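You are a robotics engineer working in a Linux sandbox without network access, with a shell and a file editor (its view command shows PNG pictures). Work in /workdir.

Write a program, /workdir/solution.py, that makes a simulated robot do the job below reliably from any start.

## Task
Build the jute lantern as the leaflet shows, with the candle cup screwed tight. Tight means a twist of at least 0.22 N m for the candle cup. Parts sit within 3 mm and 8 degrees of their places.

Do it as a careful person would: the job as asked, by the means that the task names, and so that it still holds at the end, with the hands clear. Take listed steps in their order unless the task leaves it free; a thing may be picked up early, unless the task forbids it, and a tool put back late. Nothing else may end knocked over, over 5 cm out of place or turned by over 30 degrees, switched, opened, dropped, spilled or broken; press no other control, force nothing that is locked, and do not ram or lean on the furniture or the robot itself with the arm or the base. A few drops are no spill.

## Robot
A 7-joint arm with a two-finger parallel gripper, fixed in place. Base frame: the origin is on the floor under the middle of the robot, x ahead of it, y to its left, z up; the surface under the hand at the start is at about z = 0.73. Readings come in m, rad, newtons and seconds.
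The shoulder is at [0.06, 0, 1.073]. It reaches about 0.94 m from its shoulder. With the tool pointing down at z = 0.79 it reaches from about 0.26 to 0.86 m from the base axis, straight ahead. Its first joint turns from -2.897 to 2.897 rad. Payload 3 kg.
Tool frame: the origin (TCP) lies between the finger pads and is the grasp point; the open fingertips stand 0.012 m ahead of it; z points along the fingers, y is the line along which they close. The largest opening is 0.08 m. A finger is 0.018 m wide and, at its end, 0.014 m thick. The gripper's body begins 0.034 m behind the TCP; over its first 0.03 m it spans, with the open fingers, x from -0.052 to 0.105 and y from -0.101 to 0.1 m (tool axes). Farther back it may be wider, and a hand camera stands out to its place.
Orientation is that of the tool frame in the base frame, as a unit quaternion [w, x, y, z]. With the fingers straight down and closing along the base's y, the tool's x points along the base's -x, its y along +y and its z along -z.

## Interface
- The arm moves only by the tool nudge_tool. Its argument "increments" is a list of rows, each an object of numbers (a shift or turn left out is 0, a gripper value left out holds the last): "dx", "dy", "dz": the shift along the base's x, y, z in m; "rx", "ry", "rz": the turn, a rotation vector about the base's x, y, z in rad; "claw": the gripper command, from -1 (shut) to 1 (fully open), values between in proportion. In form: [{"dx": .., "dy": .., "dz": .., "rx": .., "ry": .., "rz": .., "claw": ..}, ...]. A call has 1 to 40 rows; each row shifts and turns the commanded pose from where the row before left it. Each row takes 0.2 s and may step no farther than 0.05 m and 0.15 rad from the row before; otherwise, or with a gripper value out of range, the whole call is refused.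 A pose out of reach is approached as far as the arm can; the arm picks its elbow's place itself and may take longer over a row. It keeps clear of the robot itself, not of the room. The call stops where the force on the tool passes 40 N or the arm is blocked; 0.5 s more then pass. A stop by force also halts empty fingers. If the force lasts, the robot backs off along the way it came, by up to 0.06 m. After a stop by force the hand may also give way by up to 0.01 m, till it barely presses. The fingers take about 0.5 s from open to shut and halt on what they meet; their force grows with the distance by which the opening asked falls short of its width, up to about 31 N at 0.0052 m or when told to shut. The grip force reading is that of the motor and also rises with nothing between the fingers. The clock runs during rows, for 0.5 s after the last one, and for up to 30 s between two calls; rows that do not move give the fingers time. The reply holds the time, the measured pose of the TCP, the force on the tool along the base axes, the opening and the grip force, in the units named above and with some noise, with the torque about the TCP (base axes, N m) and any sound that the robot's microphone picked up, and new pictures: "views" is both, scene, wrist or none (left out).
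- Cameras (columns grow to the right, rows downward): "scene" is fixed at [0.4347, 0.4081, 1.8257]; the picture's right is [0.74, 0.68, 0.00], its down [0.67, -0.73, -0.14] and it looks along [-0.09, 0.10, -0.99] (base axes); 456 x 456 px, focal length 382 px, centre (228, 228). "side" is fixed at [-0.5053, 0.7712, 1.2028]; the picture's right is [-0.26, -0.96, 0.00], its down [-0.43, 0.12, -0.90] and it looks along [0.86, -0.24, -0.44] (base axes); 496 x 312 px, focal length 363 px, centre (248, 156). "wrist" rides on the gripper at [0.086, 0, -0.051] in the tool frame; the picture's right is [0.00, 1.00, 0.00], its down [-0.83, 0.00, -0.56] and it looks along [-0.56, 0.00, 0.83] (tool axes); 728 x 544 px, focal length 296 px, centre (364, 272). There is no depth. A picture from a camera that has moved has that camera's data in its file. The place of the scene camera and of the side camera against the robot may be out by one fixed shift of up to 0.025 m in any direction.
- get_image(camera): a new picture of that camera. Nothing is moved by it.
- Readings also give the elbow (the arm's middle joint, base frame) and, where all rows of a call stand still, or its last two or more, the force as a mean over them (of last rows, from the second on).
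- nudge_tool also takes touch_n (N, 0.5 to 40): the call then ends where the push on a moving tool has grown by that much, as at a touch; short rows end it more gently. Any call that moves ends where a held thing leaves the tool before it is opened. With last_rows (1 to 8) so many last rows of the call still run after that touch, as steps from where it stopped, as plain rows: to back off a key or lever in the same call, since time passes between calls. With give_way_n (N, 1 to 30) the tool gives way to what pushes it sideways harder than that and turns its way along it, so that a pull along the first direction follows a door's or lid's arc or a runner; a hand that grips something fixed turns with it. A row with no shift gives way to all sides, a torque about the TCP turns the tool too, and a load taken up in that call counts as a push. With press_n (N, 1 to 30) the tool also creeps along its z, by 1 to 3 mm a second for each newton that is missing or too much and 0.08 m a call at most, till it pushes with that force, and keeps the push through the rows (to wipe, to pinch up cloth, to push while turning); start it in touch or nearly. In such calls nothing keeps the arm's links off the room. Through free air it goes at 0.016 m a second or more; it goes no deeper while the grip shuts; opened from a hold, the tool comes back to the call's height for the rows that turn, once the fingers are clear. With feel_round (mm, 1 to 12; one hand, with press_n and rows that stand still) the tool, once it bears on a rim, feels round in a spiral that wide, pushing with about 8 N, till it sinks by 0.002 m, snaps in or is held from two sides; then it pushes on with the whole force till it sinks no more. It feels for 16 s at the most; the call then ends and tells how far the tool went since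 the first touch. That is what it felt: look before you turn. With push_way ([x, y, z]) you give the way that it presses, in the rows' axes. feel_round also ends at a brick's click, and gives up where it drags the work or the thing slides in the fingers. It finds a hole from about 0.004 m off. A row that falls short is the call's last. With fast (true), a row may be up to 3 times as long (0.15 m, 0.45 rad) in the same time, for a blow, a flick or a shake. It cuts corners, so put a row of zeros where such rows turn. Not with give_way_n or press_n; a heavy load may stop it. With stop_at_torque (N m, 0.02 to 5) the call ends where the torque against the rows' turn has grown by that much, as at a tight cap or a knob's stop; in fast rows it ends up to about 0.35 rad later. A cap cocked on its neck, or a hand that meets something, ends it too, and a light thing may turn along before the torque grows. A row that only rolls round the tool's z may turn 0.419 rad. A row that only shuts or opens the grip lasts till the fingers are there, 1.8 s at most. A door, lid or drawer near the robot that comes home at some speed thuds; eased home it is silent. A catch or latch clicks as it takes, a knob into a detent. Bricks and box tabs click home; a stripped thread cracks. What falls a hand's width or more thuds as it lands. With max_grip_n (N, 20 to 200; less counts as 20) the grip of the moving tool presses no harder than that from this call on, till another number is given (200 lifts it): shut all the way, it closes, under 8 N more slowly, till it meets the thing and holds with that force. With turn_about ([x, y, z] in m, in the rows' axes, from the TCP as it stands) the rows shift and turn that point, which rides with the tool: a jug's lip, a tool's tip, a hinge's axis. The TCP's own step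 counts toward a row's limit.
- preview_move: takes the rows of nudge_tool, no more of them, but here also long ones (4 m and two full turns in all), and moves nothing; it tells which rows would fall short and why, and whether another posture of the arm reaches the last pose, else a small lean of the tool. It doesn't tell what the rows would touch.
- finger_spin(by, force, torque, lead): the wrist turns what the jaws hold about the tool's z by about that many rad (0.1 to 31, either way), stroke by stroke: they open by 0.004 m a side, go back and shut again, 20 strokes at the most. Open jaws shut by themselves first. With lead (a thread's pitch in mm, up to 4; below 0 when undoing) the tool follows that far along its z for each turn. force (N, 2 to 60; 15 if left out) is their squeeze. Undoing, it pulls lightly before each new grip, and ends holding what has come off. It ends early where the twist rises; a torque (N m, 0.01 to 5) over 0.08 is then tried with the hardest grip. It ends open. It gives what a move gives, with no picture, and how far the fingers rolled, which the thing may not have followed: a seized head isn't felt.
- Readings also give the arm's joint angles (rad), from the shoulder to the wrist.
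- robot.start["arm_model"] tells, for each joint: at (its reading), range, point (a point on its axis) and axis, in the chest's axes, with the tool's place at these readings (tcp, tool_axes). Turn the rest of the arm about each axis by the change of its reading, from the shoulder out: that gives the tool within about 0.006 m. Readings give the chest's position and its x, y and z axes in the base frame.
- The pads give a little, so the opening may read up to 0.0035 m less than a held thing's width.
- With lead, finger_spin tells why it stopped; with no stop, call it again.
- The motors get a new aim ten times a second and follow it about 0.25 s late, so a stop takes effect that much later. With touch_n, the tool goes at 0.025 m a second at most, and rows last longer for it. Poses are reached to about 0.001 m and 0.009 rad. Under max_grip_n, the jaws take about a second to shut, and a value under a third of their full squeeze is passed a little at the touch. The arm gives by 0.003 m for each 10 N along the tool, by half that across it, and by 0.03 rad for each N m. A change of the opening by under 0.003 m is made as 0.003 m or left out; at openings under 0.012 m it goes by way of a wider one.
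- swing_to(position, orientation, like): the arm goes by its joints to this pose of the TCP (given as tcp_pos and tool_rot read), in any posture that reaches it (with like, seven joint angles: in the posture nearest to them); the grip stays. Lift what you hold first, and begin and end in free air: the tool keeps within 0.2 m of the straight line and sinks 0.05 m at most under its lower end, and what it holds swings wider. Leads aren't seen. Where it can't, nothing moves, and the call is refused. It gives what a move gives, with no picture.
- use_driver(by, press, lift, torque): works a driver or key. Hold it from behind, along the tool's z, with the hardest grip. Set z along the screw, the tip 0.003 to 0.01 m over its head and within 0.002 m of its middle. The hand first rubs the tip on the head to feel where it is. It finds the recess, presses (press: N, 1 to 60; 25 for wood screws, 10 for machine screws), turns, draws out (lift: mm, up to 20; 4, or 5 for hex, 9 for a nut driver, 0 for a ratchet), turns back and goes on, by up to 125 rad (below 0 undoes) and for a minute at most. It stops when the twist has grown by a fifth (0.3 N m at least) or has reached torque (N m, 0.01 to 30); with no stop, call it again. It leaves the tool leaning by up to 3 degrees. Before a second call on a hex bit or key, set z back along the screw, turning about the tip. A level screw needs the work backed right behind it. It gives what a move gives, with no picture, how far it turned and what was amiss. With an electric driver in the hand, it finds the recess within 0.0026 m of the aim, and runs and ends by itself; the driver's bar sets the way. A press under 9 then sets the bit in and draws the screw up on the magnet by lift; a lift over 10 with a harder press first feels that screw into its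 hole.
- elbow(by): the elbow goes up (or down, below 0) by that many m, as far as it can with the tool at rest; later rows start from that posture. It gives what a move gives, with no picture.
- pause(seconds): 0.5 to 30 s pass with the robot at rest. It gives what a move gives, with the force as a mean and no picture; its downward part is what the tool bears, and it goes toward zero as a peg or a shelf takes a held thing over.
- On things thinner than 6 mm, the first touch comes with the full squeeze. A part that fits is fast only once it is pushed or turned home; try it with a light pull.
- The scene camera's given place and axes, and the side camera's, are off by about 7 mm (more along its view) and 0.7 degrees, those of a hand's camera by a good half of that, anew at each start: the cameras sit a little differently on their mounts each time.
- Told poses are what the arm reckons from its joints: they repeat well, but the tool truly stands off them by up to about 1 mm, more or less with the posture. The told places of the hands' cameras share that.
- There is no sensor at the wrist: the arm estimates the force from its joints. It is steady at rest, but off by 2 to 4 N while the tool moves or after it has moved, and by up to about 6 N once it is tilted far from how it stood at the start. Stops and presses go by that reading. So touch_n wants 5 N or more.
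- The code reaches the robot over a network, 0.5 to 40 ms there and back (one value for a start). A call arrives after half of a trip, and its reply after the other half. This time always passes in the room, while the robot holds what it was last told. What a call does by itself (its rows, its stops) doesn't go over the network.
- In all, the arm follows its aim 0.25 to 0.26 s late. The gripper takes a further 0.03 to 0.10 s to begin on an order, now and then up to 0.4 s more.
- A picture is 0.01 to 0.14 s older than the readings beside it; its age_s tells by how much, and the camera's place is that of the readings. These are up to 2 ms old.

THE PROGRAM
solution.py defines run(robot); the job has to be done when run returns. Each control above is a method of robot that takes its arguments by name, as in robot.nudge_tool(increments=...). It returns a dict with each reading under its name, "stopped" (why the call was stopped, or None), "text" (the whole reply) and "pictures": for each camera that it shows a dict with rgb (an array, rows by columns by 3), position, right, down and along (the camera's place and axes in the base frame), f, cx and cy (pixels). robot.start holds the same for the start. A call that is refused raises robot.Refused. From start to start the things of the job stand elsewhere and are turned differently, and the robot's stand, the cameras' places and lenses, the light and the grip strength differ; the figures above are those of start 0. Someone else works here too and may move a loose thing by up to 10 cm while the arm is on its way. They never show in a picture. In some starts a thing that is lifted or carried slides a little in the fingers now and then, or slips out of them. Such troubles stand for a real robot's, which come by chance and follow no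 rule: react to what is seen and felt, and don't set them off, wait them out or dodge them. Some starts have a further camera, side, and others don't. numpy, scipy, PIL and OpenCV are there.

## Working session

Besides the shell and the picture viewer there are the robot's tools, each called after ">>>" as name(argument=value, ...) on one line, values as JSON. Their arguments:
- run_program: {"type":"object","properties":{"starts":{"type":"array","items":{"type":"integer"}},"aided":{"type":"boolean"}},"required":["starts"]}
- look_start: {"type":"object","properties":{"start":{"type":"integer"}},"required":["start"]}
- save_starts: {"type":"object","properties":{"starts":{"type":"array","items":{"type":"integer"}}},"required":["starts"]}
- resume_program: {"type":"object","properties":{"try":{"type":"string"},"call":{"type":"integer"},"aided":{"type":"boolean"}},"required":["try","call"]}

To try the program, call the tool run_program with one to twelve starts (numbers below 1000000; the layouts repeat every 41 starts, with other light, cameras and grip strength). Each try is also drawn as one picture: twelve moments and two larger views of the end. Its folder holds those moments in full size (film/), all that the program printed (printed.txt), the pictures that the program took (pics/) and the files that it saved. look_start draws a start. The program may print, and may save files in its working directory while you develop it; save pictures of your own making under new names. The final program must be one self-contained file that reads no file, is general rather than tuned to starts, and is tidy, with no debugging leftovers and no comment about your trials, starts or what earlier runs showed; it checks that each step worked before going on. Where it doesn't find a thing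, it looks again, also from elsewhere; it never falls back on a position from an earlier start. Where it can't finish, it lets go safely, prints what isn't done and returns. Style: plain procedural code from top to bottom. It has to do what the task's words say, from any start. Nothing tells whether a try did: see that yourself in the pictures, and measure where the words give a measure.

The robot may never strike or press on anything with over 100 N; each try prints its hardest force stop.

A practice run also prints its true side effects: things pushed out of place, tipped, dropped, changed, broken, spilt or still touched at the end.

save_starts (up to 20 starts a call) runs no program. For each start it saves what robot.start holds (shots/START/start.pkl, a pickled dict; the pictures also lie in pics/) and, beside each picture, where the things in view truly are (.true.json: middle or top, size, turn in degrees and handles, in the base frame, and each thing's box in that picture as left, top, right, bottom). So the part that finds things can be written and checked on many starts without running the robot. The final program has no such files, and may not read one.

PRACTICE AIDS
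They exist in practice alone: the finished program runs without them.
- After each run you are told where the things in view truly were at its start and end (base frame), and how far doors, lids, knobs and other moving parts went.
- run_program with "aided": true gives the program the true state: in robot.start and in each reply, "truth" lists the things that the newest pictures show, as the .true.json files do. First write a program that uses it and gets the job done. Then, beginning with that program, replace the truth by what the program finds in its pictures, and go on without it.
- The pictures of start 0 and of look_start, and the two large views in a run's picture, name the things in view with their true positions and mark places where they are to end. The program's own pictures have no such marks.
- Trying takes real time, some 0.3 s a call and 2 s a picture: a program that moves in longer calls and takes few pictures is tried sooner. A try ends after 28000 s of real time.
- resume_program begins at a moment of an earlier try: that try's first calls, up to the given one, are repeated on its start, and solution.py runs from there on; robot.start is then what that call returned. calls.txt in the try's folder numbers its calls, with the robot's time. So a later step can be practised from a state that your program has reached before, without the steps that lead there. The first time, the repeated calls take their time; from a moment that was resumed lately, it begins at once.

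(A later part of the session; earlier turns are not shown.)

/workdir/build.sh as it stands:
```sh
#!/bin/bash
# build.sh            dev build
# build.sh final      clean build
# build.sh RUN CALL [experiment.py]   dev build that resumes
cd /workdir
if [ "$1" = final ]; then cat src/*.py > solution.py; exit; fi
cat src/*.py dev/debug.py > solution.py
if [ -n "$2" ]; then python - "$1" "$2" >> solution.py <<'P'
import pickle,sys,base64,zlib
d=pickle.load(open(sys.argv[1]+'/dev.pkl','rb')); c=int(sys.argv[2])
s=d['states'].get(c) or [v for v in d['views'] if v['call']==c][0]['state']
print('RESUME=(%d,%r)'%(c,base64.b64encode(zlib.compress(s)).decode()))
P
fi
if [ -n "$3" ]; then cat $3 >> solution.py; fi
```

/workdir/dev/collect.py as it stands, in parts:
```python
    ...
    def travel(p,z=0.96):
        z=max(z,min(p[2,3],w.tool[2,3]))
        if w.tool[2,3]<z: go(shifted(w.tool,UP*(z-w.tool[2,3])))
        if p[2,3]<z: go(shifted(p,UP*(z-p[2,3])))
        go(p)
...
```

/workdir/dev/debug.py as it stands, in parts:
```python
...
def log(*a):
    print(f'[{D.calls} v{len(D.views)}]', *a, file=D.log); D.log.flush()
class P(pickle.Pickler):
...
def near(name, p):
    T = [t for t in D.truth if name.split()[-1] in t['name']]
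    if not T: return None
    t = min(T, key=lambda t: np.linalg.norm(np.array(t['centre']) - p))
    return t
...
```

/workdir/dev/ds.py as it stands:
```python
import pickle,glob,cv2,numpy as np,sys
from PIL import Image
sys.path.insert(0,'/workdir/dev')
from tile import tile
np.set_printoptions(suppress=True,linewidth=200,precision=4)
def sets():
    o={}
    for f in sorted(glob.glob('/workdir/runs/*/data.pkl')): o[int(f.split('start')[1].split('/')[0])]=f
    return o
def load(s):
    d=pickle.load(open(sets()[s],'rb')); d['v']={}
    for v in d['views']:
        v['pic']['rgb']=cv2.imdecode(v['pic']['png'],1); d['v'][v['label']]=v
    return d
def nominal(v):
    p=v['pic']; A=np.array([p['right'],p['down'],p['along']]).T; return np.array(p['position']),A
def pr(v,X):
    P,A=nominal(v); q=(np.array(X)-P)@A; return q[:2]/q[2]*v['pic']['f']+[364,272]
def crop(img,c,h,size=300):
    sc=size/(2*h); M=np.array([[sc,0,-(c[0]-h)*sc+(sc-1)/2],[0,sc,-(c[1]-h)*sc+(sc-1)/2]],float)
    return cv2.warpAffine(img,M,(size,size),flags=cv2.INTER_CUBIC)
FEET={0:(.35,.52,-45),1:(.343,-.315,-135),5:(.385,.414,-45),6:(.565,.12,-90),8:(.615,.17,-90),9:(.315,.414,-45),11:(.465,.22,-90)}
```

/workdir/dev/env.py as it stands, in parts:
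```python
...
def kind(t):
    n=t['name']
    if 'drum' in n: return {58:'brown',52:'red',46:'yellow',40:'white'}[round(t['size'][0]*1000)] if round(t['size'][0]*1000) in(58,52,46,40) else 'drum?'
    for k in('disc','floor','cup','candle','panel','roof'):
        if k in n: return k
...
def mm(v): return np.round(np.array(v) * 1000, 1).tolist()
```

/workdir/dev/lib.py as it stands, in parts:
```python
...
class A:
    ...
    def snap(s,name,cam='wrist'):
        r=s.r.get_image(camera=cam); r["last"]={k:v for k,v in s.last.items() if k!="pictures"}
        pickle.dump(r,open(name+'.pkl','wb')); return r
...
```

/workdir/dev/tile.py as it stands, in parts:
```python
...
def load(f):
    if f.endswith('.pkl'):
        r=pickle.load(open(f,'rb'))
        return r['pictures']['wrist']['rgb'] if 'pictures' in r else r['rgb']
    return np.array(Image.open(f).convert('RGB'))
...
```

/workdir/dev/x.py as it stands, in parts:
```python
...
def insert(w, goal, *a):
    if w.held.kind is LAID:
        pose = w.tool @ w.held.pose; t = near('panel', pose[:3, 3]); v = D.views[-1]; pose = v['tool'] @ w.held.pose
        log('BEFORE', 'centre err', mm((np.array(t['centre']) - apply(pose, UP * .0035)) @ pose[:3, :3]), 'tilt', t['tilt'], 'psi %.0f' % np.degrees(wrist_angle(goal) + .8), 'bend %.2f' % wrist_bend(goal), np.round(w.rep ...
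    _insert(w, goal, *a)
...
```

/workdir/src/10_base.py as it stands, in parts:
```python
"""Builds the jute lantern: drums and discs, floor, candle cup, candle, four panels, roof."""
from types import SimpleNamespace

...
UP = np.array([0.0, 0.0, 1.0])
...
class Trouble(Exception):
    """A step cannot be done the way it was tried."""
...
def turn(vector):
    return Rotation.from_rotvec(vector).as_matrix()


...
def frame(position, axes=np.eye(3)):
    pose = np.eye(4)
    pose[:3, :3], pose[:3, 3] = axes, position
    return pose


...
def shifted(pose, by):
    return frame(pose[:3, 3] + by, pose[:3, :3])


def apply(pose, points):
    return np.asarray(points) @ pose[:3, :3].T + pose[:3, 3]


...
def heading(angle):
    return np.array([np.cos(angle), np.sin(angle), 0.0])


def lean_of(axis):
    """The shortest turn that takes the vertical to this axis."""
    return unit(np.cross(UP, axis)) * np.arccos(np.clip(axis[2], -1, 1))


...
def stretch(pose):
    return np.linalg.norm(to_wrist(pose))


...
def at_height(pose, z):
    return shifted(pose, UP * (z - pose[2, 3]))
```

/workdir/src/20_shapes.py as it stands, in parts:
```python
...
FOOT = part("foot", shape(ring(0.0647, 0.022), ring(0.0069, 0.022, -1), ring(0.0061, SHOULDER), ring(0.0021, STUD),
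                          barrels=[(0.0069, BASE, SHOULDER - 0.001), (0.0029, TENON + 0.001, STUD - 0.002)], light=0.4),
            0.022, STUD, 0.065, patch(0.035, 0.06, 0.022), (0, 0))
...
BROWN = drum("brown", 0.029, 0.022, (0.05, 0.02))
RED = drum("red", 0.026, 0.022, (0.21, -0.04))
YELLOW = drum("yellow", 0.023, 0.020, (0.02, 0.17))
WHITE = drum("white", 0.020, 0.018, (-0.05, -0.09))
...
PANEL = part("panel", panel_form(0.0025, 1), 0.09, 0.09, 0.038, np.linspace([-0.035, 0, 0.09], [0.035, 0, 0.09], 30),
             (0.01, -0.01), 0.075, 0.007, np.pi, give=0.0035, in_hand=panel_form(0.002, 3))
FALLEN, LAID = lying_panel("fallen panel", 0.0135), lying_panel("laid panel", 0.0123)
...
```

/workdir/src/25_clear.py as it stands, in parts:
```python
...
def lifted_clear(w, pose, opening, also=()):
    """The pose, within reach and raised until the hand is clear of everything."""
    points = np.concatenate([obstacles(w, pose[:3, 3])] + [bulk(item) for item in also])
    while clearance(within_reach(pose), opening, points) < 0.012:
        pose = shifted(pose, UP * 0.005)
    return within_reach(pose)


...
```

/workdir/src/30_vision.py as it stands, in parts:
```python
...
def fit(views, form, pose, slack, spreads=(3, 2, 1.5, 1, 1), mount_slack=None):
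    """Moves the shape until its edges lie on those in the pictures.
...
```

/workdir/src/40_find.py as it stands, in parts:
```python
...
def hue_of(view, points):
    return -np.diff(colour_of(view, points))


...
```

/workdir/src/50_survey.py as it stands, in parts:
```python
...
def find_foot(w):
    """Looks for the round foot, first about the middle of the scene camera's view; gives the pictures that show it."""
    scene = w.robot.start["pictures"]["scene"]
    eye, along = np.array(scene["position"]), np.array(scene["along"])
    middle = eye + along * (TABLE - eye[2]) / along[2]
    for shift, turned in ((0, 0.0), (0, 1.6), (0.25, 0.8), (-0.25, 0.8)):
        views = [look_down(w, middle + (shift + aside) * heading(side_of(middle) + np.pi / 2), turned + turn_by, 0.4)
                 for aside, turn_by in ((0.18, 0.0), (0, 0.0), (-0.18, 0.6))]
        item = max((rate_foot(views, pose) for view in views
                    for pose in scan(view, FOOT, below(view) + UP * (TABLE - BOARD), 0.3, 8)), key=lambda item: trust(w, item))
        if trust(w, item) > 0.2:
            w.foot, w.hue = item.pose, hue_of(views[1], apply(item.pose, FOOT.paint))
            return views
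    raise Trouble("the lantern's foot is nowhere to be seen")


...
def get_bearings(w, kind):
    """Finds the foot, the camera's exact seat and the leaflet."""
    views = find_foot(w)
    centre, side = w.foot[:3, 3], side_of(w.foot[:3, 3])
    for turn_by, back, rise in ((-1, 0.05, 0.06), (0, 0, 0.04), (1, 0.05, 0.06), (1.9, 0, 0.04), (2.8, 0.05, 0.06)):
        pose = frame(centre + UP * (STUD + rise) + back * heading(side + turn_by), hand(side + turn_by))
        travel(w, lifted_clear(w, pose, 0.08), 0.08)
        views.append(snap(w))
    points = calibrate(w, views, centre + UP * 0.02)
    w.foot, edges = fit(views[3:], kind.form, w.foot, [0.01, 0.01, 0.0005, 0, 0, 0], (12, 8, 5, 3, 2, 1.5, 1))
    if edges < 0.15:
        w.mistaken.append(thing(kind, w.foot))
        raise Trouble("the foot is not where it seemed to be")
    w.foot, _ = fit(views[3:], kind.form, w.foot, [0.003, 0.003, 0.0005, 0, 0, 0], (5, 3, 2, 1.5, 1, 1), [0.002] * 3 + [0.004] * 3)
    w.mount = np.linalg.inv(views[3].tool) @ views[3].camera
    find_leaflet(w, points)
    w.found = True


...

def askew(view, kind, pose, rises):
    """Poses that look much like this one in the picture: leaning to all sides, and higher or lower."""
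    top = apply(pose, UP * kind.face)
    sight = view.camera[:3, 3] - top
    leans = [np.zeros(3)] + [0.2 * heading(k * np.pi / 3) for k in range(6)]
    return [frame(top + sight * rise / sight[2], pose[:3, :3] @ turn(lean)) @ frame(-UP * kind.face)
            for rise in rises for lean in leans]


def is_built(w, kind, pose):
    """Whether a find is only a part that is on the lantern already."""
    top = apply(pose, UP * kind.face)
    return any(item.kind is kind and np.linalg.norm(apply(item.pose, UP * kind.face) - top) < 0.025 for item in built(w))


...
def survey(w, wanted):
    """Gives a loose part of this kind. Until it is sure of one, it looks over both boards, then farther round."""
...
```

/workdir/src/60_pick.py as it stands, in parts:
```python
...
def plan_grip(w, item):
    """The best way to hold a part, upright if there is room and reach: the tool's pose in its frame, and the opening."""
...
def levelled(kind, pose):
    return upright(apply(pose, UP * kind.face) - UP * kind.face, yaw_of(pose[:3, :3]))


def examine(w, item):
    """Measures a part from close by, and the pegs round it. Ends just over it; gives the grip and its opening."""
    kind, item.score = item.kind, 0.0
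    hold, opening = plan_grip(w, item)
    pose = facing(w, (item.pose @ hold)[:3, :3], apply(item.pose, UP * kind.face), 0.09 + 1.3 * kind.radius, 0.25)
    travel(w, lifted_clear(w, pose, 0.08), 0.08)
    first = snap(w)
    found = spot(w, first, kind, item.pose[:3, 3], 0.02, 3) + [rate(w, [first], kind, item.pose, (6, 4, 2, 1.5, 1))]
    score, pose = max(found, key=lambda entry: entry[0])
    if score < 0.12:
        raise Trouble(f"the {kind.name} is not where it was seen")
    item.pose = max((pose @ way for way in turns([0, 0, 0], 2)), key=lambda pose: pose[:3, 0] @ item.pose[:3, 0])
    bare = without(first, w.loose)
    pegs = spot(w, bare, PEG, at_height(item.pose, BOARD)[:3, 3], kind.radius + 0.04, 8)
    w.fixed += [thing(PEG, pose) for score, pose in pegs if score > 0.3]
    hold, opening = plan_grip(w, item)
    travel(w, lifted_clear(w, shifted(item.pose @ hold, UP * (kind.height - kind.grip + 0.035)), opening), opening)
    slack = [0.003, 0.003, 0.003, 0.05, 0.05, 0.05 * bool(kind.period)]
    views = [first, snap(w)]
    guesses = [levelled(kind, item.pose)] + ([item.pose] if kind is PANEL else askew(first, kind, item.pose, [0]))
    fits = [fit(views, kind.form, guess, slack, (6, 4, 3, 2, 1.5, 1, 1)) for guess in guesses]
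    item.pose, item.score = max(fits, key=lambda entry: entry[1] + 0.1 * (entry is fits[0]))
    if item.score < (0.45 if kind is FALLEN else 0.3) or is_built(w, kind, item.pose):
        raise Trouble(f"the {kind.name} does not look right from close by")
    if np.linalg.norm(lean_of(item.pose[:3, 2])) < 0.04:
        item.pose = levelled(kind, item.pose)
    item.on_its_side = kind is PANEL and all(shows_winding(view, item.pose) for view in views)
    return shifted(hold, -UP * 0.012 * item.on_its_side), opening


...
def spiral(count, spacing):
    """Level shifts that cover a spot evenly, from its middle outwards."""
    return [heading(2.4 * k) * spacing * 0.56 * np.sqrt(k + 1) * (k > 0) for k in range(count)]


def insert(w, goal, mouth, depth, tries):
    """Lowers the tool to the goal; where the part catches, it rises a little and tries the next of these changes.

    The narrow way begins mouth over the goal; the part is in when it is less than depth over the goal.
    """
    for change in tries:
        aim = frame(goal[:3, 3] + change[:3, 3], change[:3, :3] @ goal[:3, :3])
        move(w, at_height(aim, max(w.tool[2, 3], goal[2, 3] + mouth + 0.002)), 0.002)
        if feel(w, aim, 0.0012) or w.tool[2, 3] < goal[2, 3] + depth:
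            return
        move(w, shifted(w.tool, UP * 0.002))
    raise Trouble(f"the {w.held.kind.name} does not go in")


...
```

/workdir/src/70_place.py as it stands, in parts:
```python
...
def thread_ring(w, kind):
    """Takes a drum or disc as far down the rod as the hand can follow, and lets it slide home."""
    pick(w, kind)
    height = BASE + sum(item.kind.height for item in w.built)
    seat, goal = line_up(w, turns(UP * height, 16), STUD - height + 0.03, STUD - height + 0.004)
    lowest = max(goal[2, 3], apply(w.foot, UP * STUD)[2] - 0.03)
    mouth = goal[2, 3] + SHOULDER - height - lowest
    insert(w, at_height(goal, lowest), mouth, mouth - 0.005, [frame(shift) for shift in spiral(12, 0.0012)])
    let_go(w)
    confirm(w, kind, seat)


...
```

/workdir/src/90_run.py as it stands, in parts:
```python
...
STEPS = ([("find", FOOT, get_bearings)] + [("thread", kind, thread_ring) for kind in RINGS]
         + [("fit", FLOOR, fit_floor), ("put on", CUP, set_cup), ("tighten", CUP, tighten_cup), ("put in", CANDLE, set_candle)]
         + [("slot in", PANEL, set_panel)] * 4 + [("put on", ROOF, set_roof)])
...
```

```bash
cd /workdir && python - <<'E'
f='src/50_survey.py'
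s=open(f).read()
s=s.replace('''            w.foot, w.hue = item.pose, hue_of(views[1], apply(item.pose, FOOT.paint))
''','''            w.foot, w.hue = item.pose, np.median([hue_of(view, apply(item.pose, FOOT.paint)) for view in views], 0)
''').replace('''    if edges < 0.15:
        w.mistaken''','''    if edges < 0.18:
        w.mistaken''')
open(f,'w').write(s)
E
sed -n '38,49p;59,61p' runs/062_start90/log.txt | cut -c1-100; grep -h -A7 "examine .* drum.* lean [1-9]" runs/0[456]*/log.txt | grep -E "examine.*lean [1-9]|take e|check_grip|insert" | cut -c1-150 | head -48
```

```text
[187 v50]   stop  [0.6149, 0.1698, 0.8809] [-0.7, -0.5, 8.4] 0.046
[190 v50]   stop  [0.6146, 0.1701, 0.8815] [-0.3, -0.1, 2.6] 0.0465
[193 v50]   stop  [0.6148, 0.1693, 0.8872] [-1.2, 0.1, 0.7] 0.0465
[196 v50]   stop  [0.6165, 0.1716, 0.8824] [-3.1, 1.8, 2.4] 0.0465
[199 v50]   stop  [0.6147, 0.1692, 0.8867] [-2.6, 1.5, 0.6] 0.0462
[202 v50]   stop  [0.6163, 0.1697, 0.8872] [-5.2, 0.8, 0.3] 0.0462
[205 v50]   stop  [0.6163, 0.171, 0.8838] [-1.8, 0.5, -0.4] 0.0462
[208 v50]   stop  [0.6149, 0.1691, 0.8864] [-2.0, 1.7, 0.2] 0.0462
[211 v50]   stop  [0.6166, 0.1703, 0.8856] [-4.2, 1.2, 1.5] 0.0462
[214 v50]   stop  [0.6148, 0.1692, 0.8827] [-0.1, 0.4, 1.4] 0.0462
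[217 v50]   stop  [0.6154, 0.1695, 0.8851] [-2.6, 2.4, 1.5] 0.0462
[220 v50]   stop  [0.6168, 0.1715, 0.8839] [-1.2, 0.0, 1.7] 0.0462
[282 v65]   stop  [0.6149, 0.1693, 0.9037] [0.1, 0.7, 1.0] 0.0423
[285 v65]   stop  [0.6153, 0.1702, 0.8834] [1.5, -0.1, 2.1] 0.0423
[288 v65]   stop  [0.6158, 0.1688, 0.8819] [1.9, 1.4, 1.0] 0.042
[37 v14] examine brown drum e=0.61 at [242.8, 775.4, 737.5] lean 4.9 err [2.9, -0.4, -0.5] yaw 0.0 pitch 11 open 0.074 wrist 2.1 room 15.6999998092651
[43 v15] take e=0.43 bias [0.8, 0.6, -0.4] width 53.4 f 5.2 inhand [-2.9, 0.7, 22.6] j [ 1.   1.2  0.6  1.1 -0.9  0.9 -2.4]
[49 v17] check_grip e=0.39 n=1 slide [-0.0, -0.3, 0.1] twist [-0.1 -0.3 -0. ] err [0.7, -1.8, -1.5] yaw 0.0
[145 v38] examine yellow drum e=0.62 at [607.2, 602.1, 736.8] lean 14.3 err [-0.4, -0.4, 1.5] yaw 0.0 pitch 11 open 0.062 wrist 2.3 room 20.0
[203 v53] examine yellow drum e=0.64 at [606.5, 602.2, 736.0] lean 15.6 err [-0.8, -0.5, 0.6] yaw -0.0 pitch 29 open 0.062 wrist 2.0 room 20.0
[209 v54] take e=0.54 bias [0.3, 0.0, 1.6] width 41.3 f 6.6 inhand [-6.7, -0.1, 21.2] j [ 0.7  1.2  0.2  1.1 -0.3  0.6 -2.7]
[215 v56] check_grip e=0.50 n=1 slide [-0.6, 0.1, 0.5] twist [-0.   0.5  0. ] err [0.0, 1.1, 1.0] yaw -0.0
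[220 v56] insert calls 3 off [0.3, -0.0, -0.5] F [-0.6, -0.3, 2.3]
[402 v113] examine white drum e=0.42 at [398.6, 379.7, 742.6] lean 9.8 err [0.1, -2.9, 4.4] yaw 0.0 pitch 0 open 0.056 wrist -0.1 room 13.399999618530
[408 v114] take e=0.34 bias [0.0, 0.8, 0.8] width 36.8 f 7.8 inhand [0.1, -0.4, 16.8] j [ 0.5  0.5  0.3  2.2 -0.6  0.6 -0.2]
[414 v116] check_grip e=0.29 n=1 slide [0.4, -0.2, -0.0] twist [-0.4  0.2 -0. ] err [-0.5, -3.5, 3.9] yaw 0.0
[148 v38] examine yellow drum e=0.71 at [501.7, 485.6, 738.8] lean 2.3 err [0.8, 0.2, 0.8] yaw -0.0 pitch 0 open 0.062 wrist -0.1 room 20.0
[154 v39] take e=0.56 bias [0.4, -1.2, 0.4] width 41.6 f 12.1 inhand [-0.1, 0.6, 18.8] j [ 0.5  0.8  0.3  1.8 -0.3  0.6 -0.5]
[160 v41] check_grip e=0.48 n=1 slide [-0.3, -0.4, 0.6] twist [-0.3  0.5 -0. ] err [0.8, 0.5, 0.1] yaw 0.0
[165 v41] insert calls 3 off [0.1, 0.4, -1.8] F [-0.6, -2.1, -0.8]
[37 v14] examine brown drum e=0.73 at [415.5, 422.1, 736.3] lean 14.1 err [-0.2, -0.8, -1.0] yaw -0.0 pitch 0 open 0.074 wrist -0.4 room 20.0
[43 v15] take e=0.41 bias [0.0, 0.2, -0.1] width 53.6 f 6.9 inhand [0.6, -0.0, 20.6] j [ 0.9  0.5 -0.1  2.2 -0.6  0.3  0.2]
[49 v17] check_grip e=0.41 n=1 slide [-0.0, 0.0, 0.0] twist [-0.2  0.1 -0. ] err [-0.2, -0.3, -0.3] yaw 0.0
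[54 v17] insert calls 3 off [0.1, 0.3, -0.5] F [-0.5, -1.1, 1.1]
[172 v47] examine yellow drum e=0.67 at [419.4, 606.1, 735.1] lean 14.7 err [0.1, -0.9, -0.2] yaw -0.0 pitch 0 open 0.062 wrist -0.0 room 14.399999618
[178 v48] take e=0.38 bias [-0.1, -0.4, 0.3] width 41.7 f 10.1 inhand [-0.1, 0.2, 18.5] j [ 1.1  0.9 -0.1  1.5 -0.3  0.7 -0.5]
[184 v50] check_grip e=0.41 n=1 slide [-0.2, 0.1, -0.0] twist [0.3 0.3 0. ] err [-0.8, -0.6, -0.7] yaw 0.0
[189 v50] insert calls 3 off [0.0, 0.0, -0.5] F [-2.0, -1.3, 0.9]
[39 v14] examine brown drum e=0.74 at [182.5, 748.5, 736.2] lean 13.4 err [-0.6, -0.7, -0.1] yaw 0.0 pitch 11 open 0.074 wrist 1.7 room 20.0
[45 v15] take e=0.38 bias [0.7, 0.3, 0.0] width 54.4 f 6.9 inhand [-3.3, -0.1, 22.8] j [ 1.   1.2  0.6  1.1 -0.6  1.1 -2.3]
[51 v17] check_grip e=0.33 n=1 slide [-0.4, 0.2, 0.3] twist [ 1.1 -0.3  0.2] err [-0.4, -0.5, -0.8] yaw 0.0
[56 v17] insert calls 3 off [-0.1, 0.4, -1.3] F [0.2, 0.9, -1.9]
[149 v38] examine yellow drum e=0.67 at [240.9, 746.0, 736.0] lean 17.1 err [0.1, 0.9, -0.5] yaw -0.0 pitch 0 open 0.062 wrist 0.2 room -7.09999990463
[179 v46] take e=0.28 bias [0.7, -0.7, 0.6] width 43.2 f 14.1 inhand [-0.3, -0.5, 18.0] j [ 1.3  1.1  0.1  1.1 -0.1  1.  -1. ]
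[151 v38] examine yellow drum e=0.57 at [194.6, 832.0, 740.3] lean 5.6 err [-1.6, 1.4, 2.3] yaw 0.0 pitch 29 open 0.062 wrist 1.7 room 16.399999618530
[157 v39] take e=0.49 bias [0.3, 0.2, 1.3] width 42.2 f 9.8 inhand [-7.0, -0.2, 21.5] j [ 1.3  1.2  0.2  1.1 -0.7  0.5 -2. ]
[163 v41] check_grip e=0.50 n=1 slide [-0.2, 0.2, 0.2] twist [ 0.2 -0.2  0.1] err [0.9, -0.1, 1.8] yaw 0.0
[37 v14] examine brown drum e=0.75 at [415.9, 422.5, 736.6] lean 15.0 err [0.1, -0.3, -0.8] yaw -0.0 pitch 0 open 0.074 wrist -0.4 room 20.0
[43 v15] take e=0.36 bias [-0.2, -0.2, -0.0] width 53.7 f 6.6 inhand [-0.4, 0.1, 20.9] j [ 1.   0.5 -0.1  2.3 -0.6  0.3  0.2]
[49 v17] check_grip e=0.42 n=1 slide [-0.0, 0.2, 0.1] twist [-0.4  0.1 -0. ] err [-0.1, -0.1, -0.7] yaw -0.0
[54 v17] insert calls 3 off [0.0, 0.3, -0.6] F [1.1, 0.7, 1.9]
[171 v47] examine yellow drum e=0.58 at [417.5, 607.9, 734.6] lean 8.1 err [-0.8, 0.4, -0.5] yaw -0.0 pitch 0 open 0.062 wrist -0.0 room 15.3999996185
[177 v48] take e=0.37 bias [0.2, -0.5, 0.2] width 42.3 f 11.3 inhand [0.3, 1.0, 19.3] j [ 1.1  0.9 -0.   1.5 -0.2  0.7 -0.6]
[183 v50] check_grip e=0.35 n=1 slide [-0.2, 0.1, 0.0] twist [ 0.2  0.5 -0. ] err [-0.6, 1.2, -1.0] yaw -0.0
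[266 v62] examine yellow drum e=0.55 at [417.1, 607.6, 734.4] lean 8.5 err [-1.3, 0.3, -0.7] yaw 0.0 pitch 0 open 0.062 wrist -0.0 room 15.30000019073
[272 v63] take e=0.38 bias [0.0, 0.1, 1.1] width 42.5 f 12.0 inhand [-0.3, 0.8, 17.7] j [ 1.2  0.9 -0.1  1.5 -0.1  0.7 -0.7]
[278 v65] check_grip e=0.34 n=1 slide [-0.4, -0.3, 0.4] twist [ 0.2  0.4 -0. ] err [0.0, 2.0, -0.3] yaw 0.0
[291 v65] insert calls 11 off [0.3, 0.8, -0.3] F [2.3, 3.4, 4.6]
[143 v38] examine yellow drum e=0.68 at [607.5, 602.8, 737.5] lean 15.4 err [0.2, -0.2, 2.1] yaw 0.0 pitch 11 open 0.062 wrist 2.3 room 20.0
[167 v45] examine yellow drum e=0.72 at [607.2, 602.7, 737.2] lean 15.9 err [-0.0, -0.3, 1.8] yaw 0.0 pitch 11 open 0.062 wrist 2.3 room 20.0
[191 v52] examine yellow drum e=0.66 at [607.5, 602.8, 737.3] lean 15.4 err [0.1, -0.3, 1.9] yaw 0.0 pitch 11 open 0.062 wrist 2.3 room 20.0
[215 v59] examine yellow drum e=0.73 at [607.1, 602.4, 736.9] lean 15.8 err [-0.2, -0.6, 1.5] yaw -0.0 pitch 11 open 0.062 wrist 2.0 room 20.0
[245 v67] take e=0.16 bias [-0.0, -0.1, -0.1] width 41.8 f 10.1 inhand [-5.0, 0.0, 21.4] j [ 0.6  1.2  0.3  1.1 -0.8  0.7 -2.1]
```

```bash
cd /workdir && cat > dev/t_reach.py <<'E'
import sys,re; sys.path.insert(0,'dev')
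from env import *
S=pickle.load(open(sorted(glob.glob('shots/*/start.pkl'))[0],'rb')); M=S['arm_model']
print({k:(v if k!='joints' else [j['range'] for j in v]) for k,v in M.items()})
def fk(q):
    T=np.eye(4)
    for j,a in zip(M['joints'],q):
        R=turn(np.array(j['axis'])*(a-j['at'])); p=np.array(j['point']); T=T@frame(p-R@p,R)
    return frame([0,0,1.073])@T@frame(M['tcp'],np.array(M['tool_axes']).T)
for f in sorted(glob.glob('runs/0[3456]*/log.txt')):
    for l in open(f):
        if 'SHORT' in l:
            q=np.array(l.split(' j [')[1].split(']')[0].split(),float)
            if q[3]<1: P=fk(q); print(f[5:16],l.split('SHORT')[1].split(' at')[0],q,'stretch %.3f'%stretch(P),mm(P[:3,3]),P[:3,2].round(2))
E
python dev/t_reach.py | cut -c1-330; grep -h " take e" runs/0[456]*/log.txt | sed 's/.* j \[//;s/\]//' | awk '{print $4}' | sort -n | head -14 | tr '\n' ' '
```

```text
{'at': [0.80041, -0.16616, 0.00105, 2.46947, -0.00017, 0.83811, 0.80146], 'range': [[-2.86234, 2.86234], [-1.72788, 1.72788], [-2.86234, 2.86234], [0.10472, 3.03687], [-2.86234, 2.86234], [-0.57596, 3.12414], [-3.64774, 2.07694]], 'point': [[0.06, 0.0, 0.0], [0.06, 0.0, 0.0], [0.0236, -0.0375, 0.3116], [0.0802, 0.0209, 0.3253], 
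1. 1. 1. 1.1 1.1 1.1 1.1 1.1 1.1 1.1 1.1 1.1 1.1 1.1 Traceback (most recent call last):
  File "/workdir/dev/t_reach.py", line 14, in <module>
    if q[3]<1: P=fk(q); print(f[5:16],l.split('SHORT')[1].split(' at')[0],q,'stretch %.3f'%stretch(P),mm(P[:3,3]),P[:3,2].round(2))
                 ~~^^^
  File "/workdir/dev/t_reach.py", line 7, in fk
    for j,a in zip(M['joints'],q):
                   ~^^^^^^^^^^
KeyError: 'joints'
```

```bash
cd /workdir && python - <<'E'
s=open('dev/t_reach.py').read()
s=s.replace(s[s.index("print({k"):s.index("def fk")],'')
s=s.replace("""for j,a in zip(M['joints'],q):
        R=turn(np.array(j['axis'])*(a-j['at'])); p=np.array(j['point'])""","""for at,p,ax,a in zip(M['at'],M['point'],M['axis'],q):
        R=turn(np.array(ax)*(a-at)); p=np.array(p)""")
s+='''
o=[]
for f in sorted(glob.glob('runs/0[456]*/log.txt')):
    for l in open(f):
        if ' take e' in l and ' j [' in l:
            q=np.array(l.split(' j [')[1].split(']')[0].split(),float); o.append((round(stretch(fk(q)),3),q.tolist()))
for x in sorted(o)[-6:]: print(x)
'''
open('dev/t_reach.py','w').write(s)
E
python dev/t_reach.py | cut -c1-230
```

```text
056_start46  [-2.2, -2.3, 8.2] [ 1.3   1.42  0.03  0.47  0.06  1.4  -1.07] stretch 0.719 [243.9, 749.9, 779.8] [-0.12 -0.12 -0.99]
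060_start8/  [-29.5, -0.9, -23.4] [-0.05  1.34  0.    0.54 -0.06  2.12 -3.21] stretch 0.719 [676.9, -44.3, 825.2] [-0.76 -0.01 -0.65]
060_start8/  [-30.3, -0.5, -25.5] [-0.01  1.43 -0.16  0.39  0.08  2.19 -3.25] stretch 0.719 [675.3, -42.5, 822.1] [-0.76 -0.01 -0.65]
062_start93  [-3.3, -0.8, 6.2] [ 0.73  1.42  0.24  0.52 -0.12  1.13 -3.12] stretch 0.719 [613.0, 603.5, 785.6] [-0.03  0.15 -0.99]
062_start93  [-3.4, -1.1, 5.8] [ 0.7   1.45  0.37  0.48 -0.25  1.16 -3.1 ] stretch 0.719 [611.2, 604.3, 786.6] [-0.04  0.15 -0.99]
062_start93  [-2.9, -1.6, 4.8] [ 0.68  1.45  0.42  0.5  -0.31  1.15 -3.09] stretch 0.719 [612.5, 602.2, 783.0] [-0.04  0.14 -0.99]
062_start93  [-2.7, -1.4, 6.4] [ 0.67  1.47  0.52  0.48 -0.48  1.18 -2.78] stretch 0.719 [612.0, 600.4, 782.4] [-0.   0.1 -1. ]
(np.float64(0.683), [0.7, 1.1, 0.3, 1.1, -0.3, 1.0, -1.1])
(np.float64(0.683), [0.7, 1.2, 0.2, 1.1, -0.3, 0.6, -2.7])
(np.float64(0.684), [1.3, 1.1, 0.1, 1.1, -0.1, 1.0, -1.0])
(np.float64(0.688), [1.2, 1.2, 0.3, 1.0, -0.9, 0.6, -2.3])
(np.float64(0.694), [0.8, 1.2, 0.1, 1.0, -0.1, 1.0, -0.7])
(np.float64(0.694), [0.8, 1.2, 0.2, 1.0, -0.2, 1.0, -0.7])
```

```bash
cd /workdir && python - <<'E'
def sub(f,a,b):
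    s=open(f).read(); assert s.count(a)==1,(f,a,s.count(a)); open(f,'w').write(s.replace(a,b))
f='src/60_pick.py'
s=open(f).read()
a=s.index("    hold, opening = plan_grip(w, item)\n    travel(w, lifted_clear(w, shifted(item.pose @ hold"); b=s.index("    item.on_its_side = kind is PANEL")
s=s[:a]+'''    views = [first]
    for lean in 0.2, 0.1:
        hold, opening = plan_grip(w, item)
        over = shifted(item.pose @ hold, UP * (kind.height - kind.grip + 0.035))
        travel(w, lifted_clear(w, over, opening), opening)
        views.append(snap(w))
        item.pose, item.score = fit_lean(views, kind, item.pose, lean)
        if item.score < (0.45 if kind is FALLEN else 0.3) or is_built(w, kind, item.pose):
            raise Trouble(f"the {kind.name} does not look right from close by")
        if np.linalg.norm(lean_of(item.pose[:3, 2])) < 0.04:
            item.pose = levelled(kind, item.pose)
            break
'''+s[b:]
s=s.replace('''def examine(w, item):
    """Measures a part from close by, and the pegs round it. Ends just over it; gives the grip and its opening."""
''','''def fit_lean(views, kind, pose, lean):
    """Fits a part as standing level, or, if that is clearly better, as leaning about this much more or less."""
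    slack = [0.003, 0.003, 0.003, 0.05, 0.05, 0.05 * bool(kind.period)]
    guesses = [levelled(kind, pose)] + ([pose] if kind is PANEL else askew(views[0], kind, pose, [0], lean))
    fits = [fit(views, kind.form, guess, slack, (6, 4, 3, 2, 1.5, 1, 1)) for guess in guesses]
    return max(fits, key=lambda entry: entry[1] + 0.1 * (entry is fits[0]))


def examine(w, item):
    """Measures a part from close by, twice if it leans, and the pegs round it.

    Ends just over the part; gives the grip and its opening.
    """
''')
open(f,'w').write(s)
sub(f,'''def insert(w, goal, mouth, depth, tries):
    """Lowers the tool to the goal; where the part catches, it rises a little and tries the next of these changes.

    The narrow way begins mouth over the goal; the part is in when it is less than depth over the goal.
    """
    for change in tries:
        aim''','''def insert(w, goal, mouth, depth, tries, at_least=None):
    """Lowers the tool to the goal; where the part catches, it rises a little and tries the next of these changes.

    The narrow way begins mouth over the goal; the part is in when it is less than depth over the goal.
    If no try gets it that far, at_least is the depth that will do in a second round.
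    """
    for depth, change in itertools.product([depth] + [at_least] * bool(at_least), tries):
        aim''')
sub('src/10_base.py','from types import','import itertools\nfrom types import')
sub('src/70_place.py','''    insert(w, at_height(goal, lowest), mouth, mouth - 0.005, [frame(shift) for shift in spiral(12, 0.0012)])
''','''    tries = [frame(shift) for shift in spiral(12, 0.0012)]
    insert(w, at_height(goal, lowest), mouth, mouth - 0.005, tries, at_least=mouth + 0.005)
''')
f='src/50_survey.py'
sub(f,"def askew(view, kind, pose, rises):","def askew(view, kind, pose, rises, lean=0.2):")
sub(f,'''    leans = [np.zeros(3)] + [0.2 * heading(k * np.pi / 3) for k in range(6)]
    return [frame(top + sight * rise / sight[2], pose[:3, :3] @ turn(lean)) @ frame(-UP * kind.face)
            for rise in rises for lean in leans]''','''    ways = [np.zeros(3)] + [heading(k * np.pi / 3) for k in range(6)]
    return [frame(top + sight * rise / sight[2], pose[:3, :3] @ turn(lean * way)) @ frame(-UP * kind.face)
            for rise in rises for way in ways]''')
E
cat > dev/bear.py <<'E'

def build(w):
    STEPS[0][2](w, FOOT)
    for k in BROWN, RED, YELLOW, WHITE:
        try:
            it = survey(w, k); examine(w, it); log('TILT', (near(k.name, it.pose[:3, 3]) or {}).get('tilt'))
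        except Trouble as e: print(e)
    STEPS.clear()
E
./build.sh "" "" dev/bear.py
```

```text
(no output)
```

>>> run_program(starts=[87,90,93,95,131,134], aided=true)

```text
start 87: the program ran to its end; ended at 145 s after 60 calls; force stops 0; side effects: none; picture: runs/064_start87/film.png
truly, at the start (base frame, m): wound drum middle [0.274, 0.525, 0.749], turned 70.0 degrees; walnut disc middle [0.093, 0.529, 0.743], turned 94.0 degrees; wound drum middle [0.097, 0.692, 0.749], turned 74.0 degrees; walnut disc middle [0.158, 0.625, 0.743], turned 130.0 degrees; wound drum middle [0.243, 0.747, 0.746], turned 152.0 degrees; walnut disc middle [0.198, 0.484, 0.743], turned -125.0 degrees; wound drum middle [0.037, 0.57, 0.747], turned 113.0 degrees; slotted lantern floor middle [0.454, 0.16, 0.748], turned -47.0 degrees; battery candle middle [0.493, 0.249, 0.764], turned 36.0 degrees; wound shade panel middle [0.596, 0.279, 0.783], turned -47.0 degrees; wound shade panel middle [0.633, 0.313, 0.783], turned -47.0 degrees; wound shade panel middle [0.692, 0.177, 0.783], turned -47.0 degrees; wound shade panel middle [0.728, 0.211, 0.783], turned -47.0 degrees; lantern roof middle [0.563, 0.043, 0.756], turned -47.0 degrees; candle cup middle [0.609, 0.149, 0.75], turned -19.0 degrees; shade board middle [0.582, 0.17, 0.739], turned -47.0 degrees
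truly, at the end (base frame, m): wound drum middle [0.274, 0.525, 0.749], turned 70.0 degrees; walnut disc middle [0.093, 0.529, 0.743], turned 94.0 degrees; wound drum middle [0.097, 0.692, 0.749], turned 74.0 degrees; walnut disc middle [0.158, 0.625, 0.743], turned 130.0 degrees; wound drum middle [0.243, 0.747, 0.746], turned 152.0 degrees; walnut disc middle [0.198, 0.484, 0.743], turned -125.0 degrees; wound drum middle [0.037, 0.57, 0.747], turned 113.0 degrees; slotted lantern floor middle [0.454, 0.16, 0.748], turned -47.0 degrees; battery candle middle [0.493, 0.249, 0.764], turned 36.0 degrees; wound shade panel middle [0.596, 0.279, 0.783], turned -47.0 degrees; wound shade panel middle [0.633, 0.313, 0.783], turned -47.0 degrees; wound shade panel middle [0.692, 0.177, 0.783], turned -47.0 degrees; wound shade panel middle [0.728, 0.211, 0.783], turned -47.0 degrees; lantern roof middle [0.563, 0.043, 0.756], turned -47.0 degrees; candle cup middle [0.609, 0.149, 0.75], turned -19.0 degrees; drum board middle [0.145, 0.599, 0.737], turned -46.0 degrees
The lantern is built.

start 90: the program ran to its end; ended at 258 s after 89 calls; force stops 0; side effects: none; picture: runs/064_start90/film.png
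truly, at the start (base frame, m): wound drum middle [0.413, 0.423, 0.748], turned 157.0 degrees; walnut disc middle [0.503, 0.506, 0.743], turned 46.0 degrees; wound drum middle [0.613, 0.481, 0.749], turned 77.0 degrees; walnut disc middle [0.495, 0.592, 0.743], turned -32.0 degrees; wound drum middle [0.417, 0.608, 0.745], turned 141.0 degrees; walnut disc middle [0.574, 0.583, 0.743], turned -101.0 degrees; wound drum middle [0.561, 0.354, 0.747], turned 85.0 degrees; slotted lantern floor middle [0.465, -0.062, 0.748], turned -76.0 degrees; battery candle middle [0.58, -0.137, 0.764], turned 84.0 degrees; wound shade panel middle [0.66, -0.044, 0.783], turned -89.0 degrees; wound shade panel middle [0.71, -0.043, 0.783], turned -89.0 degrees; wound shade panel middle [0.662, -0.184, 0.783], turned -89.0 degrees; wound shade panel middle [0.712, -0.183, 0.783], turned -89.0 degrees; lantern roof middle [0.555, -0.254, 0.756], turned -96.0 degrees; candle cup middle [0.615, -0.015, 0.75], turned 108.0 degrees; lantern foot middle [0.615, 0.17, 0.813], turned -90.0 degrees
truly, at the end (base frame, m): wound drum middle [0.413, 0.423, 0.748], turned 157.0 degrees; walnut disc middle [0.503, 0.506, 0.743], turned 46.0 degrees; wound drum middle [0.613, 0.481, 0.749], turned 77.0 degrees; walnut disc middle [0.495, 0.592, 0.743], turned -32.0 degrees; wound drum middle [0.417, 0.608, 0.745], turned 141.0 degrees; walnut disc middle [0.574, 0.583, 0.743], turned -101.0 degrees; wound drum middle [0.561, 0.354, 0.747], turned 85.0 degrees; slotted lantern floor middle [0.465, -0.062, 0.748], turned -76.0 degrees; battery candle middle [0.58, -0.137, 0.764], turned 84.0 degrees; wound shade panel middle [0.66, -0.044, 0.783], turned -89.0 degrees; wound shade panel middle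 [0.71, -0.043, 0.783], turned -89.0 degrees; wound shade panel middle [0.662, -0.184, 0.783], turned -89.0 degrees; wound shade panel middle [0.712, -0.183, 0.783], turned -89.0 degrees; lantern roof middle [0.555, -0.254, 0.756], turned -96.0 degrees; candle cup middle [0.615, -0.015, 0.75], turned 108.0 degrees; drum board middle [0.585, 0.442, 0.737], turned -92.0 degrees
The lantern is built.

start 93: the program ran to its end; ended at 142 s after 60 calls; force stops 0; side effects: none; picture: runs/064_start93/film.png
truly, at the start (base frame, m): wound drum middle [0.425, 0.375, 0.749], turned 41.0 degrees; walnut disc middle [0.345, 0.625, 0.743], turned -17.0 degrees; wound drum middle [0.46, 0.635, 0.749], turned 126.0 degrees; walnut disc middle [0.33, 0.541, 0.743], turned 141.0 degrees; wound drum middle [0.61, 0.603, 0.745], turned 76.0 degrees; walnut disc middle [0.43, 0.54, 0.743], turned 130.0 degrees; wound drum middle [0.42, 0.477, 0.747], turned 67.0 degrees; slotted lantern floor middle [0.316, -0.033, 0.748], turned 97.0 degrees; battery candle middle [0.48, -0.102, 0.764], turned 61.0 degrees; wound shade panel middle [0.514, 0.007, 0.783], turned -87.0 degrees; wound shade panel middle [0.564, 0.01, 0.783], turned -87.0 degrees; wound shade panel middle [0.523, -0.132, 0.783], turned -87.0 degrees; wound shade panel middle [0.573, -0.129, 0.783], turned -87.0 degrees; lantern roof middle [0.333, -0.192, 0.756], turned 97.0 degrees; candle cup middle [0.456, 0.029, 0.75], turned -7.0 degrees; drum board middle [0.437, 0.514, 0.737], turned -88.0 degrees
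truly, at the end (base frame, m): wound drum middle [0.425, 0.375, 0.749], turned 41.0 degrees; walnut disc middle [0.345, 0.625, 0.743], turned -17.0 degrees; wound drum middle [0.46, 0.635, 0.749], turned 126.0 degrees; walnut disc middle [0.33, 0.541, 0.743], turned 141.0 degrees; wound drum middle [0.61, 0.603, 0.745], turned 76.0 degrees; walnut disc middle [0.43, 0.54, 0.743], turned 130.0 degrees; wound drum middle [0.42, 0.477, 0.747], turned 67.0 degrees; slotted lantern floor middle [0.316, -0.033, 0.748], turned 97.0 degrees; battery candle middle [0.48, -0.102, 0.764], turned 61.0 degrees; wound shade panel middle [0.514, 0.007, 0.783], turned -87.0 degrees; wound shade panel middle [0.564, 0.01, 0.783], turned -87.0 degrees; wound shade panel middle [0.523, -0.132, 0.783], turned -87.0 degrees; wound shade panel middle [0.573, -0.129, 0.783], turned -87.0 degrees; lantern roof middle [0.333, -0.192, 0.756], turned 97.0 degrees; candle cup middle [0.456, 0.029, 0.75], turned -7.0 degrees; drum board middle [0.437, 0.514, 0.737], turned -88.0 degrees
The lantern is built.

start 95: the program ran to its end; ended at 148 s after 60 calls; force stops 0; side effects: none; picture: runs/064_start95/film.png
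truly, at the start (base frame, m): wound drum middle [0.356, 0.609, 0.749], turned 96.0 degrees; walnut disc middle [0.047, 0.63, 0.743], turned -45.0 degrees; wound drum middle [0.104, 0.733, 0.749], turned -105.0 degrees; walnut disc middle [0.097, 0.616, 0.743], turned -48.0 degrees; wound drum middle [0.204, 0.836, 0.748], turned -81.0 degrees; walnut disc middle [0.172, 0.664, 0.743], turned -49.0 degrees; wound drum middle [0.172, 0.548, 0.747], turned 102.0 degrees; slotted lantern floor middle [0.457, 0.207, 0.748], turned -42.0 degrees; battery candle middle [0.74, 0.177, 0.764], turned -152.0 degrees; wound shade panel middle [0.588, 0.338, 0.783], turned -42.0 degrees; wound shade panel middle [0.621, 0.376, 0.783], turned -42.0 degrees; wound shade panel middle [0.692, 0.245, 0.783], turned -42.0 degrees; wound shade panel middle [0.726, 0.282, 0.783], turned -42.0 degrees; lantern roof middle [0.567, 0.103, 0.756], turned -88.0 degrees; candle cup middle [0.531, 0.262, 0.75], turned 56.0 degrees; drum board middle [0.188, 0.645, 0.737], turned -45.0 degrees
truly, at the end (base frame, m): wound drum middle [0.356, 0.609, 0.749], turned 96.0 degrees; walnut disc middle [0.047, 0.63, 0.743], turned -45.0 degrees; wound drum middle [0.104, 0.733, 0.749], turned -105.0 degrees; walnut disc middle [0.097, 0.616, 0.743], turned -48.0 degrees; wound drum middle [0.204, 0.836, 0.748], turned -81.0 degrees; walnut disc middle [0.172, 0.664, 0.743], turned -49.0 degrees; wound drum middle [0.172, 0.548, 0.747], turned 102.0 degrees; slotted lantern floor middle [0.457, 0.207, 0.748], turned -42.0 degrees; battery candle middle [0.74, 0.177, 0.764], turned -152.0 degrees; wound shade panel middle [0.588, 0.338, 0.783], turned -42.0 degrees; wound shade panel middle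 [0.621, 0.376, 0.783], turned -42.0 degrees; wound shade panel middle [0.692, 0.245, 0.783], turned -42.0 degrees; wound shade panel middle [0.726, 0.282, 0.783], turned -42.0 degrees; lantern roof middle [0.567, 0.103, 0.756], turned -88.0 degrees; candle cup middle [0.531, 0.262, 0.75], turned 56.0 degrees; drum board middle [0.188, 0.645, 0.737], turned -45.0 degrees
The lantern is built.

start 131: the program ran to its end; ended at 141 s after 62 calls; force stops 0; side effects: none; picture: runs/064_start131/film.png
truly, at the start (base frame, m): wound drum middle [0.413, 0.423, 0.748], turned 157.0 degrees; walnut disc middle [0.503, 0.506, 0.743], turned 46.0 degrees; wound drum middle [0.613, 0.481, 0.749], turned 77.0 degrees; walnut disc middle [0.495, 0.592, 0.743], turned -32.0 degrees; wound drum middle [0.417, 0.608, 0.745], turned 141.0 degrees; walnut disc middle [0.574, 0.583, 0.743], turned -101.0 degrees; wound drum middle [0.561, 0.354, 0.747], turned 85.0 degrees; slotted lantern floor middle [0.465, -0.062, 0.748], turned -76.0 degrees; battery candle middle [0.58, -0.137, 0.764], turned 84.0 degrees; wound shade panel middle [0.66, -0.044, 0.783], turned -89.0 degrees; wound shade panel middle [0.71, -0.043, 0.783], turned -89.0 degrees; wound shade panel middle [0.662, -0.184, 0.783], turned -89.0 degrees; wound shade panel middle [0.712, -0.183, 0.783], turned -89.0 degrees; lantern roof middle [0.555, -0.254, 0.756], turned -96.0 degrees; candle cup middle [0.615, -0.015, 0.75], turned 108.0 degrees
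truly, at the end (base frame, m): wound drum middle [0.413, 0.423, 0.748], turned 157.0 degrees; walnut disc middle [0.503, 0.506, 0.743], turned 46.0 degrees; wound drum middle [0.613, 0.481, 0.749], turned 77.0 degrees; walnut disc middle [0.495, 0.592, 0.743], turned -32.0 degrees; wound drum middle [0.417, 0.608, 0.745], turned 141.0 degrees; walnut disc middle [0.574, 0.583, 0.743], turned -101.0 degrees; wound drum middle [0.561, 0.354, 0.747], turned 85.0 degrees; slotted lantern floor middle [0.465, -0.062, 0.748], turned -76.0 degrees; battery candle middle [0.58, -0.137, 0.764], turned 84.0 degrees; wound shade panel middle [0.66, -0.044, 0.783], turned -89.0 degrees; wound shade panel middle [0.71, -0.043, 0.783], turned -89.0 degrees; wound shade panel middle [0.662, -0.184, 0.783], turned -89.0 degrees; wound shade panel middle [0.712, -0.183, 0.783], turned -89.0 degrees; lantern roof middle [0.555, -0.254, 0.756], turned -96.0 degrees; candle cup middle [0.615, -0.015, 0.75], turned 108.0 degrees; drum board middle [0.585, 0.442, 0.737], turned -92.0 degrees
The lantern is built.

start 134: the program ran to its end; ended at 143 s after 60 calls; force stops 0; side effects: none; picture: runs/064_start134/film.png
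truly, at the start (base frame, m): wound drum middle [0.425, 0.375, 0.749], turned 41.0 degrees; walnut disc middle [0.345, 0.625, 0.743], turned -17.0 degrees; wound drum middle [0.46, 0.635, 0.749], turned 126.0 degrees; walnut disc middle [0.33, 0.541, 0.743], turned 141.0 degrees; wound drum middle [0.61, 0.603, 0.745], turned 76.0 degrees; walnut disc middle [0.43, 0.54, 0.743], turned 130.0 degrees; wound drum middle [0.42, 0.476, 0.747], turned 67.0 degrees; slotted lantern floor middle [0.316, -0.034, 0.748], turned 97.0 degrees; battery candle middle [0.48, -0.102, 0.764], turned 61.0 degrees; wound shade panel middle [0.514, 0.007, 0.783], turned -87.0 degrees; wound shade panel middle [0.564, 0.01, 0.783], turned -87.0 degrees; wound shade panel middle [0.523, -0.132, 0.783], turned -87.0 degrees; wound shade panel middle [0.573, -0.129, 0.783], turned -87.0 degrees; lantern roof middle [0.333, -0.192, 0.756], turned 97.0 degrees; candle cup middle [0.456, 0.029, 0.75], turned -7.0 degrees; drum board middle [0.437, 0.514, 0.737], turned -88.0 degrees
truly, at the end (base frame, m): wound drum middle [0.425, 0.375, 0.749], turned 41.0 degrees; walnut disc middle [0.345, 0.625, 0.743], turned -17.0 degrees; wound drum middle [0.46, 0.635, 0.749], turned 126.0 degrees; walnut disc middle [0.33, 0.541, 0.743], turned 141.0 degrees; wound drum middle [0.61, 0.603, 0.745], turned 76.0 degrees; walnut disc middle [0.43, 0.54, 0.743], turned 130.0 degrees; wound drum middle [0.42, 0.476, 0.747], turned 67.0 degrees; slotted lantern floor middle [0.316, -0.034, 0.748], turned 97.0 degrees; battery candle middle [0.48, -0.102, 0.764], turned 61.0 degrees; wound shade panel middle [0.514, 0.007, 0.783], turned -87.0 degrees; wound shade panel middle [0.564, 0.01, 0.783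], turned -87.0 degrees; wound shade panel middle [0.523, -0.132, 0.783], turned -87.0 degrees; wound shade panel middle [0.573, -0.129, 0.783], turned -87.0 degrees; lantern roof middle [0.333, -0.192, 0.756], turned 97.0 degrees; candle cup middle [0.456, 0.029, 0.75], turned -7.0 degrees; drum board middle [0.437, 0.514, 0.737], turned -88.0 degrees
The lantern is built.
```

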